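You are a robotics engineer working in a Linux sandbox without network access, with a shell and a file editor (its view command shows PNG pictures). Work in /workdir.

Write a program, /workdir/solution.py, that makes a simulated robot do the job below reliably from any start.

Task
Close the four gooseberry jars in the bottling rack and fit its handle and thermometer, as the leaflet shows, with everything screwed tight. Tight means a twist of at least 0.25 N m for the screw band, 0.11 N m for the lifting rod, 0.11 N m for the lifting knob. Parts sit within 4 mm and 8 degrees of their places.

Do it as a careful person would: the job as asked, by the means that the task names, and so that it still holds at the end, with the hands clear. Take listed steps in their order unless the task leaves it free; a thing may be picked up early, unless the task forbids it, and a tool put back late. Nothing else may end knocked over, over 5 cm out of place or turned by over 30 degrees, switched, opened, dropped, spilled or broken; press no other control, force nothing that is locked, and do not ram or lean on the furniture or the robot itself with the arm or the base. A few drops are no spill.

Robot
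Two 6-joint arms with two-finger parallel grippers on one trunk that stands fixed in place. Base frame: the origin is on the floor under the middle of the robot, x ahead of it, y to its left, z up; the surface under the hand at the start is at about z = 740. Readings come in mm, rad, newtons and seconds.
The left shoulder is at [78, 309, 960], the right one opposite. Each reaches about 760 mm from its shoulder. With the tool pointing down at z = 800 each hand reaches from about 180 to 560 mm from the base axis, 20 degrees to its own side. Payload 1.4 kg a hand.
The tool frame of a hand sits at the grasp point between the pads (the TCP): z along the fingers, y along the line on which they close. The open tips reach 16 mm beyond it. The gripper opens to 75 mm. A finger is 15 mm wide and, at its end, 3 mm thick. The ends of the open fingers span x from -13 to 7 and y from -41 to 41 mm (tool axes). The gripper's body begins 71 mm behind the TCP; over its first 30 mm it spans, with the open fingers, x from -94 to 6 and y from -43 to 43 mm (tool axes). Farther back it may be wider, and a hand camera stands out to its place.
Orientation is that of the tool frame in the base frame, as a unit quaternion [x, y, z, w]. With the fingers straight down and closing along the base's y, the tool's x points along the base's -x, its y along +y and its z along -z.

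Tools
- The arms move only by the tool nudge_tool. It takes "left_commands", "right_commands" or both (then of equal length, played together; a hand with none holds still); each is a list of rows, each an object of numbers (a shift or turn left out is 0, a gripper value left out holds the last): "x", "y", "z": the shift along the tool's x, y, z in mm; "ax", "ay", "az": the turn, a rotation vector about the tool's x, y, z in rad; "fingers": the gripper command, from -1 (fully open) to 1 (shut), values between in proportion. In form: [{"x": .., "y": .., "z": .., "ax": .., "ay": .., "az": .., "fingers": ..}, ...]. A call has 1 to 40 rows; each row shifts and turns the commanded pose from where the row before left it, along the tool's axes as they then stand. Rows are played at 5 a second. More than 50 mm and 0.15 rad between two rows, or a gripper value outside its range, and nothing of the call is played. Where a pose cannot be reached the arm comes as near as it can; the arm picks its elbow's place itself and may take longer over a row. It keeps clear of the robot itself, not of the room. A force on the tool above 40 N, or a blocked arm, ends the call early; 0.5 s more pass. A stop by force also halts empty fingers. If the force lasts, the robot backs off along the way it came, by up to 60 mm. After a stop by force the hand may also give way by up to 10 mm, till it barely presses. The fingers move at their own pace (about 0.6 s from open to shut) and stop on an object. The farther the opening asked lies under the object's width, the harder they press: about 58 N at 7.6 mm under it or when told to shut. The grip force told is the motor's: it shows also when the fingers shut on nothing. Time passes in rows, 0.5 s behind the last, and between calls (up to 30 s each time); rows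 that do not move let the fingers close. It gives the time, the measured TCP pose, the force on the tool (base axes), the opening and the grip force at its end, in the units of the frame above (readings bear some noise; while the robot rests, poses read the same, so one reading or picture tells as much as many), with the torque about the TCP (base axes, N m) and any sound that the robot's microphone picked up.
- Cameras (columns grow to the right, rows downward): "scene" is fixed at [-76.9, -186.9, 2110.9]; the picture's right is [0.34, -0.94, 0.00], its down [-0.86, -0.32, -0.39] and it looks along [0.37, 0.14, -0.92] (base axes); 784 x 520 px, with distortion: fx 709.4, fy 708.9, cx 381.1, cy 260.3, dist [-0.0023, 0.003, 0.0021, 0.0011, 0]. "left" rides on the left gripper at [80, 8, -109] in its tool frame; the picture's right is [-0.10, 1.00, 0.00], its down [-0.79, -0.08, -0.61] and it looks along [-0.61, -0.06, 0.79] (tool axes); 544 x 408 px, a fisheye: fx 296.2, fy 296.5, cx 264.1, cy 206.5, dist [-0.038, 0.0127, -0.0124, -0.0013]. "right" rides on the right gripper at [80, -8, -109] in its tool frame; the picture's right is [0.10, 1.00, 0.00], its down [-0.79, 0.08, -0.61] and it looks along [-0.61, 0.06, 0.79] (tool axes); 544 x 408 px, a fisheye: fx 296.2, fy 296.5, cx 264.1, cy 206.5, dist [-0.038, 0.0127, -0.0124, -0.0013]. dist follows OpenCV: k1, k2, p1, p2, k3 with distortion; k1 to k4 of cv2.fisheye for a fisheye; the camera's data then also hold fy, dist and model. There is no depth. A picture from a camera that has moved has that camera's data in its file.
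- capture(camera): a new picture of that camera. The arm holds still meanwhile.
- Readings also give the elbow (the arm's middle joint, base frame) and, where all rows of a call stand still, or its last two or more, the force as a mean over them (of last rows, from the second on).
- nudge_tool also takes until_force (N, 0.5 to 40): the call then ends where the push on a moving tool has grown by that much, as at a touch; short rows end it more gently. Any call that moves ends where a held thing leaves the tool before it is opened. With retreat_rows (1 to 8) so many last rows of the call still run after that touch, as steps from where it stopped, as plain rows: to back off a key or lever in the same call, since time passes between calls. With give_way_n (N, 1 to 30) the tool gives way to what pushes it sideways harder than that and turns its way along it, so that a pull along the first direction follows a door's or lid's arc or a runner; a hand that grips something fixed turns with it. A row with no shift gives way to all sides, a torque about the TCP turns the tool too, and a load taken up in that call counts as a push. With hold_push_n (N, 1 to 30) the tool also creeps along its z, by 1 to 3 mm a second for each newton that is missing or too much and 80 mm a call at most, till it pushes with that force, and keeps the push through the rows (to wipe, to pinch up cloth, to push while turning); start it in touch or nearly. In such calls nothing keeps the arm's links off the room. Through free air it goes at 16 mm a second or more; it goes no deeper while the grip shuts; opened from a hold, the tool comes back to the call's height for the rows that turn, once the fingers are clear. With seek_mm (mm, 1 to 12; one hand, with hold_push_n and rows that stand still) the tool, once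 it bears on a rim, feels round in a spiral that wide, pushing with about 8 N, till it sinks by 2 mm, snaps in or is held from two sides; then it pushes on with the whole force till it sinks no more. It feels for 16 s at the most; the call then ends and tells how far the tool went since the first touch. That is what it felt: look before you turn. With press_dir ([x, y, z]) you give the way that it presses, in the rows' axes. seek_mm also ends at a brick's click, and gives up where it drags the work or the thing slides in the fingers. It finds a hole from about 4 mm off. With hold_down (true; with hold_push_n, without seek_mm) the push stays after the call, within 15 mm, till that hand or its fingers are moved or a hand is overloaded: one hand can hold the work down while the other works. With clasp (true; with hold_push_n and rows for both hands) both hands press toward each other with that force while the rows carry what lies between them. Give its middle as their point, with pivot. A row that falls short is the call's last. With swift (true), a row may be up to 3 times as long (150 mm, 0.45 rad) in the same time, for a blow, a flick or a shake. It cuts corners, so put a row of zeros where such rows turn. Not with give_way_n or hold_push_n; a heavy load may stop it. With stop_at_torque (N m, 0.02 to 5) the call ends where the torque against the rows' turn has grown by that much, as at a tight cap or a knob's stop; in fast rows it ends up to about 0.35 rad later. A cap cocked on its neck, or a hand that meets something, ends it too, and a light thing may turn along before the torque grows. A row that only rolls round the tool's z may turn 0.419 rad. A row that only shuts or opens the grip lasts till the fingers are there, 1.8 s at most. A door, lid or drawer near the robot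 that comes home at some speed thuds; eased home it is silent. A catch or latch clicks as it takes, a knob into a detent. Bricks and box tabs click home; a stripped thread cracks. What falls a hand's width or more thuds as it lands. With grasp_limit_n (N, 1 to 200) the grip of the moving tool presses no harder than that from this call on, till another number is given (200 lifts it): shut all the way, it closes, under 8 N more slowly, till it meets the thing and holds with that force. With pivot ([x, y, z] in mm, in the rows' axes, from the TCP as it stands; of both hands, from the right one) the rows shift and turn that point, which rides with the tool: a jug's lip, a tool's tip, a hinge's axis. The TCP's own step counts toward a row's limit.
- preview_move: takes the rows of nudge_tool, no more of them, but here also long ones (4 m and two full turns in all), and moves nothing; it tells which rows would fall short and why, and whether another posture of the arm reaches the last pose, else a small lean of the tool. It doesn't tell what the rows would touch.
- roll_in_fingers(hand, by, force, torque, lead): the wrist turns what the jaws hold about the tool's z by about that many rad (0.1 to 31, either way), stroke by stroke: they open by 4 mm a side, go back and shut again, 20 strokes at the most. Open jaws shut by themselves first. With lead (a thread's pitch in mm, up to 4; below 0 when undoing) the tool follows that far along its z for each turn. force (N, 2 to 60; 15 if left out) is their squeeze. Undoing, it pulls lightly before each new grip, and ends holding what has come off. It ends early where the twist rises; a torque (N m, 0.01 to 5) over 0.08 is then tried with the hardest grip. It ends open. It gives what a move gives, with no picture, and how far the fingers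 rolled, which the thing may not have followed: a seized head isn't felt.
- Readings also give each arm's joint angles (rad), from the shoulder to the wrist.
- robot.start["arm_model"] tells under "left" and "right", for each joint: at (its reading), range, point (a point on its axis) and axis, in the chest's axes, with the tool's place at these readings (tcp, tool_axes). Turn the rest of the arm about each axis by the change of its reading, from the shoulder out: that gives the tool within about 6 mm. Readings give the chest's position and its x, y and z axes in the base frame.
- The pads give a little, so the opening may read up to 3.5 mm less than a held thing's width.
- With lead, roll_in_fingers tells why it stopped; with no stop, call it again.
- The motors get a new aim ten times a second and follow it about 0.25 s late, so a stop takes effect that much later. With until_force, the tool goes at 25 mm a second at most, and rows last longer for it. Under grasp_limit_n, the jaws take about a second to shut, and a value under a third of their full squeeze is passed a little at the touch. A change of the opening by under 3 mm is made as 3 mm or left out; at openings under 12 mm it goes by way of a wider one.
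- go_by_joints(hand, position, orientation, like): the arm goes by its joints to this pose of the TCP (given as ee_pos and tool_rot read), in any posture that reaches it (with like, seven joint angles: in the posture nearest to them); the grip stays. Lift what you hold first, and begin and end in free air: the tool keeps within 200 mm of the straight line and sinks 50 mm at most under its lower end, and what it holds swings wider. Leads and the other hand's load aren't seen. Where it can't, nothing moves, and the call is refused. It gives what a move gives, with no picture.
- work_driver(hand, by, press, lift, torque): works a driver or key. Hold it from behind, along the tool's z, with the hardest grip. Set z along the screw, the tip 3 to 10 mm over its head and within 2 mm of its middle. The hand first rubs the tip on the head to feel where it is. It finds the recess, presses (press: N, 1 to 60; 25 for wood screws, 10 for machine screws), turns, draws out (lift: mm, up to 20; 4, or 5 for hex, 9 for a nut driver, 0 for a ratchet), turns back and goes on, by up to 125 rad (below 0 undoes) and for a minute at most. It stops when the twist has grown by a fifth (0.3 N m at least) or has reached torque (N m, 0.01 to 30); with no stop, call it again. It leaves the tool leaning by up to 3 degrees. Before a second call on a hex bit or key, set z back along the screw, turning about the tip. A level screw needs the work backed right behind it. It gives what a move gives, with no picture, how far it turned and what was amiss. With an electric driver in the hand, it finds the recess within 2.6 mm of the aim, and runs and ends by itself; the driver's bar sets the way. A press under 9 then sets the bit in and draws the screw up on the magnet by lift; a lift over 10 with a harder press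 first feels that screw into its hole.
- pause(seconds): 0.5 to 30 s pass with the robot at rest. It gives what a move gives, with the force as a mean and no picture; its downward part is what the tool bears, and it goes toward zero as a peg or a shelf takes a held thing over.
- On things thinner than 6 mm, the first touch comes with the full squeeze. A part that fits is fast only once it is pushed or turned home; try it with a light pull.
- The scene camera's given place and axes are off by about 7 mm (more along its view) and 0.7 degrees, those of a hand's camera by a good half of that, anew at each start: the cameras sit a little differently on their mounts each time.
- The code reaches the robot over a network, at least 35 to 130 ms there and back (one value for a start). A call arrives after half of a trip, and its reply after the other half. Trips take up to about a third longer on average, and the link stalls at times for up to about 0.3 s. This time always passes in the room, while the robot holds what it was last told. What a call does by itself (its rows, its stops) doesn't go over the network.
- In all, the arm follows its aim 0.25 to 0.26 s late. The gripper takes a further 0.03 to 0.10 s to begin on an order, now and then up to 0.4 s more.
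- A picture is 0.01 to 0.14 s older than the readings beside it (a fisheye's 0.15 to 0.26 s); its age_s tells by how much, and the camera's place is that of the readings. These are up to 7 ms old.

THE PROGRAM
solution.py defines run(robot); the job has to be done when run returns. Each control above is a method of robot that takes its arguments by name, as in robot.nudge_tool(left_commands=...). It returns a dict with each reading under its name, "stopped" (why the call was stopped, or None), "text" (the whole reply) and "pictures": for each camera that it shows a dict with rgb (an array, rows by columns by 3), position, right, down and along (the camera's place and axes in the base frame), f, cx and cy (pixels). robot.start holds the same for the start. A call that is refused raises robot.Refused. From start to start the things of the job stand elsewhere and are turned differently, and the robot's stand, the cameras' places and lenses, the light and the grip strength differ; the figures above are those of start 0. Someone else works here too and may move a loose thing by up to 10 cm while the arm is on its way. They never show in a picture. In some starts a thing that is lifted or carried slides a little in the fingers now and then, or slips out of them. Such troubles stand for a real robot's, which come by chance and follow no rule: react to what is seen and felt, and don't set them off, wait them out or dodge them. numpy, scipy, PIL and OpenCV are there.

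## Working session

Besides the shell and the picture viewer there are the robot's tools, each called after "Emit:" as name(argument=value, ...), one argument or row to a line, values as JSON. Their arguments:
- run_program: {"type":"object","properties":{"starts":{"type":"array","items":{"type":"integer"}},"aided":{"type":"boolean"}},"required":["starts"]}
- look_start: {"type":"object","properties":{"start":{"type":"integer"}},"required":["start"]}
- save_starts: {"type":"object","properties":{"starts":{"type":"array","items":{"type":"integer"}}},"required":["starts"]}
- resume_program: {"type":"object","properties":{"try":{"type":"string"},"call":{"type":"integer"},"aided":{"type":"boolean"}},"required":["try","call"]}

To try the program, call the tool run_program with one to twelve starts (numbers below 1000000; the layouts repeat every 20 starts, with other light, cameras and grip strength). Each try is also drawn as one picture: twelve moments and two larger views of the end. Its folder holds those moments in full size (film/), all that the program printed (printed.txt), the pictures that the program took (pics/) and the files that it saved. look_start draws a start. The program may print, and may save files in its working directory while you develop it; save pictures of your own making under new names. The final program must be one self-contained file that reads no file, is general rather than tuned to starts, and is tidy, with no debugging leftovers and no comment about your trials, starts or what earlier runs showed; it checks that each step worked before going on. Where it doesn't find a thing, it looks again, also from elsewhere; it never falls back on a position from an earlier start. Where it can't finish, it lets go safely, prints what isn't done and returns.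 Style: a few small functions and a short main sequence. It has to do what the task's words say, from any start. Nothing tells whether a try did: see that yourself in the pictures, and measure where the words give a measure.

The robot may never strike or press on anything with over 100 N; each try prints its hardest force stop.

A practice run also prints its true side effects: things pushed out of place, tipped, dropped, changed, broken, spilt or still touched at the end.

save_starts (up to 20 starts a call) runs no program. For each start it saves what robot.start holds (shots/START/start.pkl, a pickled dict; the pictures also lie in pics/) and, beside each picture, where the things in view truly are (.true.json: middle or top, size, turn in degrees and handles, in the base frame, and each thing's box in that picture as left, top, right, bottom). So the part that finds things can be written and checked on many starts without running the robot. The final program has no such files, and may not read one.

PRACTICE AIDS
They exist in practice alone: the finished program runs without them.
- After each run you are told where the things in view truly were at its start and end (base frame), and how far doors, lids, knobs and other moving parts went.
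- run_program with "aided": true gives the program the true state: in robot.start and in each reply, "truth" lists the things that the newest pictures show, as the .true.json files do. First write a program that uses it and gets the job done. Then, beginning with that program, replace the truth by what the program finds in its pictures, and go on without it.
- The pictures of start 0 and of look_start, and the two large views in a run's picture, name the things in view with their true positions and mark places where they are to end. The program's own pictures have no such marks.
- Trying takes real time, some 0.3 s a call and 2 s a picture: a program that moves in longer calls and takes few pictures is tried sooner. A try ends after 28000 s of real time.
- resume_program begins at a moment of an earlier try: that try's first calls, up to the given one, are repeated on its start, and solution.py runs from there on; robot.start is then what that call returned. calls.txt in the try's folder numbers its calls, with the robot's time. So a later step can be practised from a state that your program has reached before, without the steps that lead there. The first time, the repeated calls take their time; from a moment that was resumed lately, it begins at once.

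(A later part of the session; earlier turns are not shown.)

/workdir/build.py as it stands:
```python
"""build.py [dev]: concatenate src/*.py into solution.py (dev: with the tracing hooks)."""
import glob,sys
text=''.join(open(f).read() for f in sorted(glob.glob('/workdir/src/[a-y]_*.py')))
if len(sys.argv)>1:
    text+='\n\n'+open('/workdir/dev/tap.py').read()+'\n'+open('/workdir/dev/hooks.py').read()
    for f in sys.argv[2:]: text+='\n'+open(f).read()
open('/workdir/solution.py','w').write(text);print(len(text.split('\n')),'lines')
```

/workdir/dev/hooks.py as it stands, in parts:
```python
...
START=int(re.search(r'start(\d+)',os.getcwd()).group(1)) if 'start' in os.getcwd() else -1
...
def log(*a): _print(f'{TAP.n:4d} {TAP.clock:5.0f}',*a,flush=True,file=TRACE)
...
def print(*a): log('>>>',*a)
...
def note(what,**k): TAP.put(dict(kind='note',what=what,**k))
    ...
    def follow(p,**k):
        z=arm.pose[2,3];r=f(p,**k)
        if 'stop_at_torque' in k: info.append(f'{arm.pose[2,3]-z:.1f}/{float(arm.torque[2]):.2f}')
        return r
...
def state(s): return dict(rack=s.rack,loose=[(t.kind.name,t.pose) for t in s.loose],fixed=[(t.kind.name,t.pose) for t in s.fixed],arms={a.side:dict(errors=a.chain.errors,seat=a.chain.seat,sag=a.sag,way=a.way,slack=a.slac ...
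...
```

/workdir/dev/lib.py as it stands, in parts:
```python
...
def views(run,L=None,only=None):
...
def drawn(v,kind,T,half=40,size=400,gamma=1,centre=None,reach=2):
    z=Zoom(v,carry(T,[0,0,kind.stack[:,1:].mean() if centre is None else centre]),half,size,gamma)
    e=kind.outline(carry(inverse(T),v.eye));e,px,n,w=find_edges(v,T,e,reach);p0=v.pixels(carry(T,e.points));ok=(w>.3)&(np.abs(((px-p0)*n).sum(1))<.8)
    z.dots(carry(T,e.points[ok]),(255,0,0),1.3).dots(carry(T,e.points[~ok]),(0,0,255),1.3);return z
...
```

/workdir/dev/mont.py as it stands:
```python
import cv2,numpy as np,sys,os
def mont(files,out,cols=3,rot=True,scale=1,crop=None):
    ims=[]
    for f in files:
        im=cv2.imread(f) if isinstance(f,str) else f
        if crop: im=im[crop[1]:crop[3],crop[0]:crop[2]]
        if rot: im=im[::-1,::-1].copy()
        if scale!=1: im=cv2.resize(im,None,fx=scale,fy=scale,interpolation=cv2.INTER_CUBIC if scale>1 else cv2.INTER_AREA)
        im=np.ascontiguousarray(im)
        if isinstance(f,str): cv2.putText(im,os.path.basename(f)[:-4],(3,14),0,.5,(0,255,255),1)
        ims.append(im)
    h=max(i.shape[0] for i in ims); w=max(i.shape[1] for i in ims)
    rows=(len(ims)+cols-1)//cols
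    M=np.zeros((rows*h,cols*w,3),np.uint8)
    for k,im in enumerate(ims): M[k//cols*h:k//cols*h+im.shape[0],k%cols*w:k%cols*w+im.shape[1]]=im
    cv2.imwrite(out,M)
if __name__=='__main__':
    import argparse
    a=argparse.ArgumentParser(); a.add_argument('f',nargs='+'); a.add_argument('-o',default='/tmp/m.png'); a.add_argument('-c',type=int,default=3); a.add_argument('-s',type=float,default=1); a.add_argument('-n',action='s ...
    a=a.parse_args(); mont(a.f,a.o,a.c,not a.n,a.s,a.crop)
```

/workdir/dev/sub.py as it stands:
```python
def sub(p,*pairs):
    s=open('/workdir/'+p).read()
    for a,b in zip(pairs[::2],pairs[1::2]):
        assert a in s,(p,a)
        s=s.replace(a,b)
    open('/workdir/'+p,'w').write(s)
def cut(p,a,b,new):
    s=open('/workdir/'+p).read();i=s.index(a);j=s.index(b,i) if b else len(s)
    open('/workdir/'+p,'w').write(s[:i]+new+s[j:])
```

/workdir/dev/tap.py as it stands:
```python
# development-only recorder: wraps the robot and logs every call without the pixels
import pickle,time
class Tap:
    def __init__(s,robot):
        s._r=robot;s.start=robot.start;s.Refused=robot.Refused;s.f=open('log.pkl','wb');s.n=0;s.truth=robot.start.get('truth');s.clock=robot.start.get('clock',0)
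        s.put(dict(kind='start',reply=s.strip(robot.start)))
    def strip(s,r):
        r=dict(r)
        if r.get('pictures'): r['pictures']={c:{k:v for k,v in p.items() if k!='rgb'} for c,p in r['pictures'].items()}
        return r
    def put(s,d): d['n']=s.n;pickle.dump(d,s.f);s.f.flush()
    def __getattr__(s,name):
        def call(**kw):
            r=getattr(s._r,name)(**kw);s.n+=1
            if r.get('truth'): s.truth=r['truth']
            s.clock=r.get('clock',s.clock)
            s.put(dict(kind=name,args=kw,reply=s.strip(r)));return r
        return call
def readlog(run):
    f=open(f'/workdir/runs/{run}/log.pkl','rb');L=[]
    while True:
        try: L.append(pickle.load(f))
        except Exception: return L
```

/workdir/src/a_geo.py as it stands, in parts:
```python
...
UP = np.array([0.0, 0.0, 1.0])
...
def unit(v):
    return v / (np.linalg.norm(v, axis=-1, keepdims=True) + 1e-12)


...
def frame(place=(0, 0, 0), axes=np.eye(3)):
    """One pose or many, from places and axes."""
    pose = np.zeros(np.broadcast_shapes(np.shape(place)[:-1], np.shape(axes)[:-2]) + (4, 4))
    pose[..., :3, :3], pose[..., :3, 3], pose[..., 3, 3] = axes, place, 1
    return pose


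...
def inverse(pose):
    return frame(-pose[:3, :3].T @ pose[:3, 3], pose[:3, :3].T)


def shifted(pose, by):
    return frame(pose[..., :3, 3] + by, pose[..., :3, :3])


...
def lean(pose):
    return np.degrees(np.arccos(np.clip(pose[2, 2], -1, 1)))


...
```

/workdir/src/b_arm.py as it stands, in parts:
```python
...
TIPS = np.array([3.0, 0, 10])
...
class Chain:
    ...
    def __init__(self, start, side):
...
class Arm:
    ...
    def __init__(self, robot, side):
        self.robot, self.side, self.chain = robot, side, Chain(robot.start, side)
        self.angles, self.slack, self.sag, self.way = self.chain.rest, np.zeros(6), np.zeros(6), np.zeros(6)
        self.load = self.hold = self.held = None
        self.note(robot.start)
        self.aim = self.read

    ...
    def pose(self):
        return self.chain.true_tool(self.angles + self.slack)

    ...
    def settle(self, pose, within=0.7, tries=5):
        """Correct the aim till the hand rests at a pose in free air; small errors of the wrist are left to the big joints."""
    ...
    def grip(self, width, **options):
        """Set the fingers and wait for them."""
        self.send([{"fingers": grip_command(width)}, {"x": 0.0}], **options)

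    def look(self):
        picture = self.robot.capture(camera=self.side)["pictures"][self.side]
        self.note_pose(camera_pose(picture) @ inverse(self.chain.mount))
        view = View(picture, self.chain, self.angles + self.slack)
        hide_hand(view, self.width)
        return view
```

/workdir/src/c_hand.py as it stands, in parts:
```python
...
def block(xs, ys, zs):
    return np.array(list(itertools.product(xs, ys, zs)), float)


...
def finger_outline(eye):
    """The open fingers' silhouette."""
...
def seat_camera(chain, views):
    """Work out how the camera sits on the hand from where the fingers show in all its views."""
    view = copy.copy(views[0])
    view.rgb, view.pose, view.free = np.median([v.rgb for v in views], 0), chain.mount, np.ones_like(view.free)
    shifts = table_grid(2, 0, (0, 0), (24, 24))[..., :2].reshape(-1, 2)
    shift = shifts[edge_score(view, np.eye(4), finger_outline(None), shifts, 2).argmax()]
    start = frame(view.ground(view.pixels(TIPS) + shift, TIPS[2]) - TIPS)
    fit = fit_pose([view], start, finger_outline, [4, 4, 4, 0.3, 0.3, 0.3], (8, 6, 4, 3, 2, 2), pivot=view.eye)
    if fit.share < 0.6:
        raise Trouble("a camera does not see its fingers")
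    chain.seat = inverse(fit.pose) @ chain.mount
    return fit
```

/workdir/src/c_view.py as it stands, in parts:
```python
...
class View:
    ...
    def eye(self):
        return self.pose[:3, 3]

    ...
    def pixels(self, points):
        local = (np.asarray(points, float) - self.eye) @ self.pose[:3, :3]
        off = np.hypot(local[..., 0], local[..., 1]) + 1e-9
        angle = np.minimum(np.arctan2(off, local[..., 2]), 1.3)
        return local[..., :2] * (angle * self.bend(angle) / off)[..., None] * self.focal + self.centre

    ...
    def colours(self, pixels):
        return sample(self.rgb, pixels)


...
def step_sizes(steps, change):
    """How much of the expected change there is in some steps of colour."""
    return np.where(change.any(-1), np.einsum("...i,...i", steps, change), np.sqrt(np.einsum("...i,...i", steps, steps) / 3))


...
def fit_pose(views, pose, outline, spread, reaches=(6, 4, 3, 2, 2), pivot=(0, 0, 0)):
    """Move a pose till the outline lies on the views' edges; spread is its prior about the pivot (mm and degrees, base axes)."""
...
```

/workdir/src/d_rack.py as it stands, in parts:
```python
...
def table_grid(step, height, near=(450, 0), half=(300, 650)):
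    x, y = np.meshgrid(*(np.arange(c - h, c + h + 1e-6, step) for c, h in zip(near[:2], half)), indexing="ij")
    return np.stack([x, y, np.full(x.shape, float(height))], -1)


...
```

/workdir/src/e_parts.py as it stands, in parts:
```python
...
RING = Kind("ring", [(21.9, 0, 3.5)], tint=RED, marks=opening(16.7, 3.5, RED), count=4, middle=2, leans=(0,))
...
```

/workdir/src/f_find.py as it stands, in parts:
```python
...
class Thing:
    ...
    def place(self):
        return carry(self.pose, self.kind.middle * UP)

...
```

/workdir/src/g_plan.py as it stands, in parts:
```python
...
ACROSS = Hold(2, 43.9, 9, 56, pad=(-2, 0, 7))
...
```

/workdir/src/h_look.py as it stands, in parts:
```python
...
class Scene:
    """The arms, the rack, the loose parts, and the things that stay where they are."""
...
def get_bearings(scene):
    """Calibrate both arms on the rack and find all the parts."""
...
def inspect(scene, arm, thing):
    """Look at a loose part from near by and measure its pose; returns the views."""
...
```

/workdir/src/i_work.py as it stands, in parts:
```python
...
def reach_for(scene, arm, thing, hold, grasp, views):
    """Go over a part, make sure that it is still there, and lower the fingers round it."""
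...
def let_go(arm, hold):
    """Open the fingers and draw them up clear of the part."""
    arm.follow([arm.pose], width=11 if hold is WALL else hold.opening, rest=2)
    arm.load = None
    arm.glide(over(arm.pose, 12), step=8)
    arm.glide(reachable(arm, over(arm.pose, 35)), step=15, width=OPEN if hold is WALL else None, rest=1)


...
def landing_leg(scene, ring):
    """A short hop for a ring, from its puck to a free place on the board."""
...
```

View /tmp/m.png

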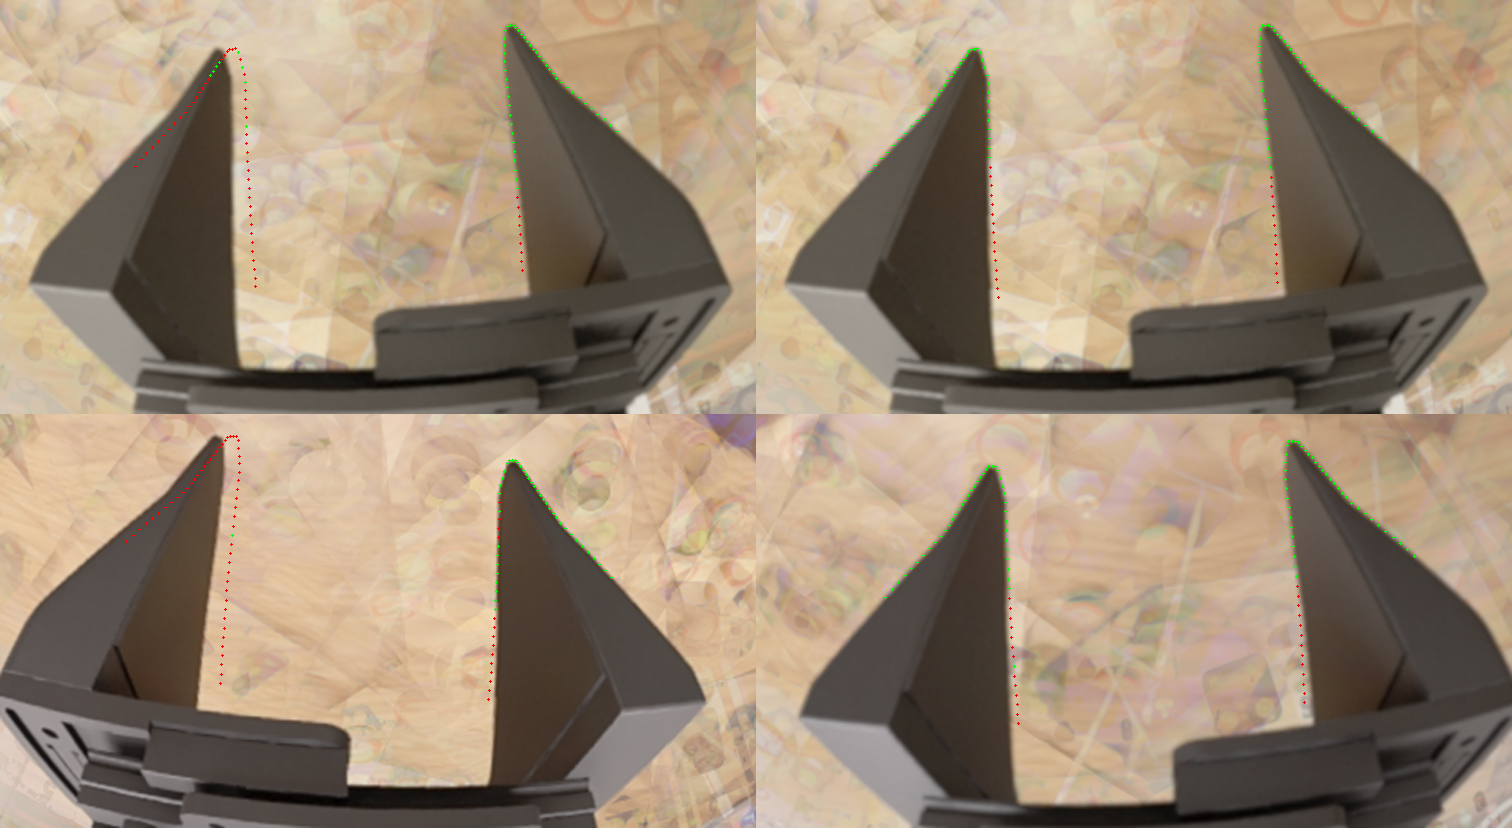

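```bash
cd /workdir; cat > /tmp/a.py <<'E'
from lib import *
R=[]
runs=[f'033_start{i}' for i in range(10)]+[f'034_start{i}' for i in range(10,20)]+['042_start24','041_start33','041_start29','041_start38']
for run in runs:
  L=readlog(run);VV=views(run,L,lambda d:d['n']<67)
  for side in('left','right'):
    V=[v for v in VV if v.side==side][:8]
    if len(V)<8: continue
    ch=V[0].chain
    view=copy.copy(V[0]);view.rgb,view.pose,view.free=np.median([v.rgb for v in V],0),ch.mount,np.ones_like(view.free)
    shifts=block(*[range(-14,15,2)]*3)
    e=finger_outline(None);px,n=e.drawn(view,np.eye(4))
    t=time.time();moved=view.pixels(e.points+shifts[:,None])
    sc=np.tanh(step_sizes(view.colours(moved+2*n)-view.colours(moved-2*n),e.change)/40).mean(1)
    start=frame(shifts[sc.argmax()])
    fit = fit_pose([view], start, finger_outline, [4, 4, 4, 0.3, 0.3, 0.3], (6, 4, 3, 2, 2), pivot=view.eye)
    loc=ch.mount[:3,:3].T@(fit.pose[:3,3]+fit.pose[:3,:3]@TIPS-TIPS)
    R.append(np.r_[loc,fit.share,start[:3,3]-fit.pose[:3,3]])
R=np.array(R);print(R.mean(0),R.std(0),R.min(0),R.max(0),sep='\n')
E
dev/py /tmp/a.py | cut -c1-220
```

```text
[ 0.23  0.34 -1.22  0.77  0.63 -0.1  -1.65]
[2.69 2.1  4.93 0.02 0.58 0.62 1.03]
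[ -7.45  -4.42 -12.     0.72  -0.63  -1.09  -3.79]
[6.27 6.14 6.81 0.81 1.86 1.07 0.71]
```

```bash
cd /workdir; cat > /tmp/e.py <<'E'
from sub import *
cut('src/c_hand.py','    shifts = table_grid(2, 0, (0, 0), (24, 24))','    if fit.share < 0.6','''    edges, shifts = finger_outline(None), block(*[range(-16, 17, 2)] * 3)
    moved, normals = view.pixels(edges.points + shifts[:, None]), edges.drawn(view, np.eye(4))[1]
    steps = step_sizes(view.colours(moved + 2 * normals) - view.colours(moved - 2 * normals), edges.change)
    start = frame(shifts[np.tanh(steps / 40).mean(1).argmax()])
    fit = fit_pose([view], start, finger_outline, [4, 4, 4, 0.3, 0.3, 0.3], (6, 4, 3, 2, 2), pivot=view.eye)
''')
sub('src/c_hand.py','fit.share < 0.6','fit.share < 0.5','''    chain.seat = inverse(fit.pose) @ chain.mount
    return fit
''','''    chain.seat = inverse(fit.pose) @ chain.mount
''')
E
dev/py /tmp/e.py
cat > /tmp/ringexp.py <<'E'
def run(robot):
    global TAP
    TAP=Tap(robot);s=Scene(TAP);get_bearings(s);note('state',part='x',**state(s))
    rings=sorted([t for t in s.loose if t.kind is RING],key=lambda t:abs(t.place[0]-430))
    width,lim,depth,steps=PARAMS[START]
    ACROSS.__init__(2,43.9,9,56,pad=(-1,0,depth))
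    for ring in rings:
      for attempt in range(3):
        leg=landing_leg(s,ring);arm=leg.arm
        V=inspect(s,arm,ring);home=ring.pose.copy();leg=landing_leg(s,ring);arm=leg.arm
        reach_for(s,arm,ring,ACROSS,leg.grasp,V);arm.settle(ring.pose@leg.grasp,.8,3)
        start,way=arm.pose,(leg.end[:3,3]-ring.pose[:3,3])*[1,1,0]
        arm.grip(width,grasp_limit_n=lim);w=arm.width;g=arm.squeeze;d0=arm.pose[2,3]-763.8
        arm.follow(shifted(start,np.array([min(a,np.linalg.norm(way))*unit(way)+h*UP for a,h in steps])))
        st=arm.reply['stopped'];w2=arm.width;end=arm.pose[:3,3]-start[:3,3]
        let_go(arm,ACROSS);arm.look()
        t=min([t for t in TAP.truth if 'ring' in t['name'] and not any(o is not ring and np.hypot(*(np.array(t['centre'][:2])-o.place[:2]))<12 for o in rings)] or [dict(centre=[0,0,0],tilt=0)],key=lambda t:np.hypot(*(np.array(t['centre'][:2])-leg.end[:2,3])))
        log(f'HOP {arm.side[0]} pitch {180-lean(leg.grasp):.0f} d {d0:.1f} w {w} g {g} -> {w2} {st and st[8:17]} way {way[:2]} hand {end} ring {np.array(t["centre"])-home[:3,3]} tilt {t["tilt"]}')
        if np.linalg.norm(np.array(t['centre'])-home[:3,3])>5: ring.pose=frame(t['centre']);break
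E
cat > /tmp/cfg.py <<'E'
A=[(0,22),(46,18),(99,2)];B=[(3,28),(99,12),(99,2)]
PARAMS={24:(40.5,200,7,A),29:(40.5,200,6,A),38:(41.3,200,6.5,A),33:(40.5,12,6.5,A)}
E
python build.py dev /tmp/ringexp.py /tmp/cfg.py
```

```text
1799 lines
```

Emit:
run_program(
  starts=[24,29,38,33],
  aided=true,
)

```text
start 24: the program ran to its end; ended at 251 s after 146 calls; force stops 0; side effects: none; picture: runs/043_start24/film.png
truly, at the start (base frame, mm): bottling rack middle [410.0, 50.0, 765.0], turned -90.0 degrees; gooseberry jar middle [439.0, -321.0, 776.0], turned -50.0 degrees; rubber ring middle [285.0, 235.0, 764.0], turned -90.0 degrees; glass lid middle [255.0, 94.0, 751.0], turned 39.0 degrees; gooseberry jar middle [616.0, -123.0, 776.0], turned -180.0 degrees; rubber ring middle [360.0, 235.0, 764.0], turned -90.0 degrees; glass lid middle [360.0, 310.0, 761.0], turned -90.0 degrees; gooseberry jar middle [316.0, -339.0, 776.0], turned -113.0 degrees; rubber ring middle [435.0, 235.0, 764.0], turned -90.0 degrees; glass lid middle [435.0, 310.0, 761.0], turned -90.0 degrees; gooseberry jar middle [552.0, 40.0, 776.0], turned -106.0 degrees; rubber ring middle [510.0, 235.0, 764.0], turned -90.0 degrees; glass lid middle [546.0, 456.0, 751.0], turned 119.0 degrees; bottling thermometer middle [510.0, 385.0, 821.0], turned -90.0 degrees; screw band middle [263.0, -27.0, 750.0], turned -57.0 degrees; screw band middle [355.0, -251.0, 760.0], turned -83.0 degrees
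truly, at the end (base frame, mm): bottling rack middle [410.0, 50.0, 765.0], turned -90.0 degrees; gooseberry jar middle [439.0, -321.0, 776.0], turned -50.0 degrees; rubber ring middle [285.0, 235.0, 764.0], turned -90.0 degrees; glass lid middle [255.0, 94.0, 751.0], turned 39.0 degrees; gooseberry jar middle [616.0, -123.0, 776.0], turned -180.0 degrees; rubber ring middle [398.0, 192.0, 752.0], turned -90.0 degrees; glass lid middle [360.0, 310.0, 761.0], turned -90.0 degrees; gooseberry jar middle [316.0, -339.0, 776.0], turned -113.0 degrees; rubber ring middle [421.0, 249.0, 762.0], turned -95.0 degrees; glass lid middle [435.0, 310.0, 761.0], turned -90.0 degrees; gooseberry jar middle [552.0, 40.0, 776.0], turned -106.0 degrees; rubber ring middle [492.0, 287.0, 752.0], turned -91.0 degrees; glass lid middle [546.0, 456.0, 751.0], turned 119.0 degrees; bottling thermometer middle [510.0, 385.0, 821.0], turned -90.0 degrees; screw band middle [263.0, -27.0, 750.0], turned -57.0 degrees; screw band middle [355.0, -251.0, 760.0], turned -83.0 degrees

start 29: the program ran to its end; ended at 244 s after 140 calls; force stops 0; side effects: none; picture: runs/043_start29/film.png
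truly, at the start (base frame, mm): bottling rack middle [440.0, 59.0, 765.0], turned -103.0 degrees; gooseberry jar middle [494.0, -106.0, 786.0], turned 134.0 degrees; rubber ring middle [335.0, 235.0, 764.0], turned -90.0 degrees; glass lid middle [313.0, 443.0, 755.0], turned -100.0 degrees; gooseberry jar middle [605.0, -59.0, 776.0], turned -102.0 degrees; rubber ring middle [410.0, 235.0, 764.0], turned -90.0 degrees; glass lid middle [410.0, 310.0, 761.0], turned -90.0 degrees; gooseberry jar middle [624.0, -149.0, 782.0], turned -136.0 degrees; rubber ring middle [485.0, 235.0, 764.0], turned -90.0 degrees; glass lid middle [485.0, 310.0, 761.0], turned -90.0 degrees; gooseberry jar middle [499.0, -314.0, 780.0], turned 121.0 degrees; rubber ring middle [560.0, 235.0, 764.0], turned -90.0 degrees; glass lid middle [544.0, 481.0, 751.0], turned 104.0 degrees; bottling thermometer middle [560.0, 385.0, 821.0], turned -90.0 degrees; screw band middle [315.0, -247.0, 760.0], turned 148.0 degrees; screw band middle [410.0, -233.0, 760.0], turned -90.0 degrees
truly, at the end (base frame, mm): bottling rack middle [440.0, 59.0, 765.0], turned -103.0 degrees; gooseberry jar middle [494.0, -106.0, 786.0], turned 134.0 degrees; rubber ring middle [368.0, 270.0, 752.0], turned -85.0 degrees; glass lid middle [312.0, 444.0, 755.0], turned -103.0 degrees; gooseberry jar middle [605.0, -59.0, 776.0], turned -102.0 degrees; rubber ring middle [443.0, 268.0, 752.0], turned -79.0 degrees; glass lid middle [409.0, 310.0, 761.0], turned -90.0 degrees; gooseberry jar middle [624.0, -149.0, 782.0], turned -136.0 degrees; rubber ring middle [513.0, 250.0, 761.0], turned 64.0 degrees; glass lid middle [484.0, 310.0, 761.0], turned -90.0 degrees; gooseberry jar middle [499.0, -314.0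, 780.0], turned 121.0 degrees; rubber ring middle [556.0, 259.0, 762.0], turned -82.0 degrees; glass lid middle [544.0, 481.0, 751.0], turned 104.0 degrees; bottling thermometer middle [560.0, 384.0, 821.0], turned -90.0 degrees; screw band middle [315.0, -247.0, 760.0], turned 148.0 degrees; screw band middle [410.0, -233.0, 760.0], turned -90.0 degrees

start 38: the program ran to its end; ended at 271 s after 153 calls; force stops 0; side effects: none; picture: runs/043_start38/film.png
truly, at the start (base frame, mm): bottling rack middle [467.0, -28.0, 765.0], turned -88.0 degrees; gooseberry jar middle [308.0, -170.0, 781.0], turned 126.0 degrees; rubber ring middle [335.0, 135.0, 764.0], turned -90.0 degrees; glass lid middle [329.0, 376.0, 751.0], turned 54.0 degrees; gooseberry jar middle [449.0, -213.0, 786.0], turned 1.0 degrees; rubber ring middle [410.0, 135.0, 764.0], turned -90.0 degrees; glass lid middle [410.0, 210.0, 761.0], turned -90.0 degrees; gooseberry jar middle [621.0, -414.0, 776.0], turned 101.0 degrees; rubber ring middle [485.0, 135.0, 764.0], turned -90.0 degrees; glass lid middle [485.0, 210.0, 761.0], turned -90.0 degrees; gooseberry jar middle [627.0, -257.0, 782.0], turned 138.0 degrees; rubber ring middle [560.0, 135.0, 764.0], turned -90.0 degrees; glass lid middle [604.0, 34.0, 751.0], turned -110.0 degrees; bottling thermometer middle [560.0, 285.0, 821.0], turned -90.0 degrees; screw band middle [299.0, -315.0, 760.0], turned -4.0 degrees; screw band middle [410.0, -342.0, 760.0], turned -89.0 degrees
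truly, at the end (base frame, mm): bottling rack middle [467.0, -28.0, 765.0], turned -88.0 degrees; gooseberry jar middle [308.0, -170.0, 781.0], turned 126.0 degrees; rubber ring middle [339.0, 159.0, 762.0], turned -38.0 degrees; glass lid middle [329.0, 376.0, 751.0], turned 54.0 degrees; gooseberry jar middle [449.0, -213.0, 786.0], turned 1.0 degrees; rubber ring middle [441.0, 169.0, 752.0], turned -81.0 degrees; glass lid middle [409.0, 210.0, 761.0], turned -90.0 degrees; gooseberry jar middle [621.0, -414.0, 776.0], turned 101.0 degrees; rubber ring middle [517.0, 170.0, 752.0], turned -82.0 degrees; glass lid middle [484.0, 210.0, 761.0], turned -90.0 degrees; gooseberry jar middle [627.0, -257.0, 782.0], turned 138.0 degrees; rubber ring middle [528.0, 98.0, 752.0], turned -96.0 degrees; glass lid middle [604.0, 34.0, 751.0], turned -110.0 degrees; bottling thermometer middle [559.0, 284.0, 821.0], turned -90.0 degrees; screw band middle [299.0, -315.0, 760.0], turned -4.0 degrees; screw band middle [410.0, -342.0, 760.0], turned -89.0 degrees

start 33: the program ran to its end; ended at 249 s after 141 calls; force stops 0; side effects: none; picture: runs/043_start33/film.png
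truly, at the start (base frame, mm): bottling rack middle [458.0, -62.0, 765.0], turned -90.0 degrees; gooseberry jar middle [375.0, -257.0, 786.0], turned -99.0 degrees; rubber ring middle [335.0, 135.0, 764.0], turned -90.0 degrees; glass lid middle [281.0, 301.0, 752.0], turned -100.0 degrees; gooseberry jar middle [584.0, -226.0, 786.0], turned -9.0 degrees; rubber ring middle [410.0, 135.0, 764.0], turned -90.0 degrees; glass lid middle [410.0, 210.0, 761.0], turned -90.0 degrees; gooseberry jar middle [604.0, -128.0, 776.0], turned 164.0 degrees; rubber ring middle [485.0, 135.0, 764.0], turned -90.0 degrees; glass lid middle [485.0, 210.0, 761.0], turned -90.0 degrees; gooseberry jar middle [299.0, -162.0, 776.0], turned 87.0 degrees; rubber ring middle [560.0, 135.0, 764.0], turned -90.0 degrees; glass lid middle [500.0, 377.0, 751.0], turned -165.0 degrees; bottling thermometer middle [560.0, 285.0, 821.0], turned -90.0 degrees; screw band middle [386.0, -421.0, 750.0], turned 176.0 degrees; screw band middle [410.0, -333.0, 760.0], turned -90.0 degrees
truly, at the end (base frame, mm): bottling rack middle [458.0, -62.0, 765.0], turned -90.0 degrees; gooseberry jar middle [375.0, -257.0, 786.0], turned -99.0 degrees; rubber ring middle [370.0, 97.0, 752.0], turned -90.0 degrees; glass lid middle [281.0, 301.0, 752.0], turned -100.0 degrees; gooseberry jar middle [584.0, -226.0, 786.0], turned -9.0 degrees; rubber ring middle [419.0, 154.0, 762.0], turned -70.0 degrees; glass lid middle [410.0, 210.0, 761.0], turned -90.0 degrees; gooseberry jar middle [604.0, -128.0, 776.0], turned 164.0 degrees; rubber ring middle [495.0, 159.0, 762.0], turned -52.0 degrees; glass lid middle [485.0, 210.0, 761.0], turned -90.0 degrees; gooseberry jar middle [299.0, -162.0,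 776.0], turned 87.0 degrees; rubber ring middle [554.0, 156.0, 762.0], turned -93.0 degrees; glass lid middle [500.0, 377.0, 751.0], turned -165.0 degrees; bottling thermometer middle [560.0, 285.0, 821.0], turned -90.0 degrees; screw band middle [386.0, -421.0, 750.0], turned 176.0 degrees; screw band middle [410.0, -333.0, 760.0], turned -90.0 degrees
```

```bash
cd /workdir; for s in 24 29 38 33; do echo == $s; grep "HOP" runs/043_start$s/trace.txt | cut -c11-250 ; done
```

```text
== 24
 HOP l pitch 20 d 3.8 w 43.4 g 23.0 -> 39.8 in row 3  way [-36.   35.8] hand [-16.1  16.7  18.5] ring [-11.2  24.4   2.9] tilt 30
 HOP l pitch 5 d 5.1 w 42.6 g 11.6 -> 40.8 None way [ 36. -42.] hand [ 37.4 -41.5   2.5] ring [ 41.  -34.   -8.7] tilt 0
 HOP l pitch 0 d 1.4 w 42.6 g 11.6 -> 40.7 None way [-17.8  54.1] hand [-19.8  52.4   0.1] ring [-18.2  62.3  -4.7] tilt 0
 HOP l pitch 15 d 20.2 w 40.8 g 0.0 -> 40.8 None way [35.6 35.8] hand [35.8 35.2  0.2] ring [2.8 8.2 3.1] tilt 0
== 29
 HOP l pitch 20 d 6.3 w 43.2 g 19.7 -> 39.4 in row 3  way [35.9 35.9] hand [30.3 31.2 18.8] ring [ 35.1  29.1 -10.2] tilt 0
 HOP l pitch 5 d 5.2 w 43.2 g 20.0 -> 39.3 in row 3  way [36.  35.9] hand [35.3 33.6 12.5] ring [31.5 11.2 -0.7] tilt 156
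 HOP l pitch 25 d 5.4 w 43.4 g 24.5 -> 38.7 in row 3  way [35.8 35.9] hand [31.1 32.3 12.6] ring [ 34.7  31.  -11.1] tilt 0
 HOP l pitch 10 d 3.8 w 42.9 g 19.4 -> 39.3 in row 3  way [-6.3 53.8] hand [-4.3 29.3 17.2] ring [-0.  20.4  0.4] tilt 28
== 38
 HOP l pitch 15 d 5.9 w 43.2 g 16.1 -> 40.3 in row 3  way [36.1 35.8] hand [29.7 32.2 17.2] ring [ 32.1  32.2 -10.4] tilt 0
 HOP l pitch 5 d 7.5 w 43.3 g 16.9 -> 40.4 in row 3  way [36.3 35.4] hand [35.8 34.3 13.8] ring [ 33.9  33.4 -11.3] tilt 0
 HOP l pitch 0 d 7.5 w 42.7 g 9.9 -> 41.0 in row 3  way [ 36. -42.] hand [ 31.5 -35.2  13.7] ring [-0.9 -0.4  0.7] tilt 0
 HOP l pitch 15 d 4.9 w 43.3 g 16.2 -> 40.4 in row 3  way [35.9 36.6] hand [31.4 32.8 12.4] ring [ 5.  21.9 -0.5] tilt 27
 HOP l pitch 10 d 3.1 w 43.3 g 16.6 -> 40.4 in row 3  way [-36.1 -42. ] hand [-29.5 -36.2  13.9] ring [-31.4 -39.7  -8.6] tilt 0
== 33
 HOP l pitch 5 d 4.9 w 43.2 g 14.1 -> 41.0 in row 3  way [35.8 36.3] hand [31.6 32.4 18.1] ring [11.6 11.7  0.2] tilt 29
 HOP l pitch 0 d 5.9 w 43.5 g 8.8 -> 39.0 in row 3  way [36.  35.9] hand [38.9 34.1  6.3] ring [12.5 17.7  1.6] tilt 27
 HOP l pitch 0 d 6.5 w 42.6 g 12.5 -> 40.6 in row 3  way [ 36.1 -42. ] hand [ 35.  -37.3  13.8] ring [ 37.3 -44.3 -10.6] tilt 0
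 HOP l pitch 15 d 5.0 w 42.6 g 12.7 -> 40.6 in row 3  way [-17.8  53.8] hand [-7.3 20.5 18.7] ring [-3.4 14.5  1.3] tilt 29
```

```bash
cd /workdir; ls; wc -l src/*.py dev/*.py build.py
```

```text
build.py
dev
pics
runs
shots
solution.py
src
start0
    93 src/a_geo.py
   248 src/b_arm.py
    69 src/c_hand.py
   164 src/c_view.py
   193 src/d_rack.py
    83 src/e_parts.py
   168 src/f_find.py
   133 src/g_plan.py
   176 src/h_look.py
   240 src/i_work.py
    62 src/j_job.py
    17 dev/caldata.py
    37 dev/cam.py
    41 dev/data.py
    18 dev/datascript.py
    16 dev/det.py
    45 dev/errfit.py
   115 dev/exp.py
    24 dev/fric.py
     4 dev/hand.py
   120 dev/hooks.py
    49 dev/kin.py
    84 dev/lib.py
    20 dev/mont.py
    29 dev/plan0.py
    82 dev/rackfit.py
    25 dev/rig.py
    72 dev/sfm.py
     9 dev/sub.py
    23 dev/tap.py
     7 build.py
  2466 total
```

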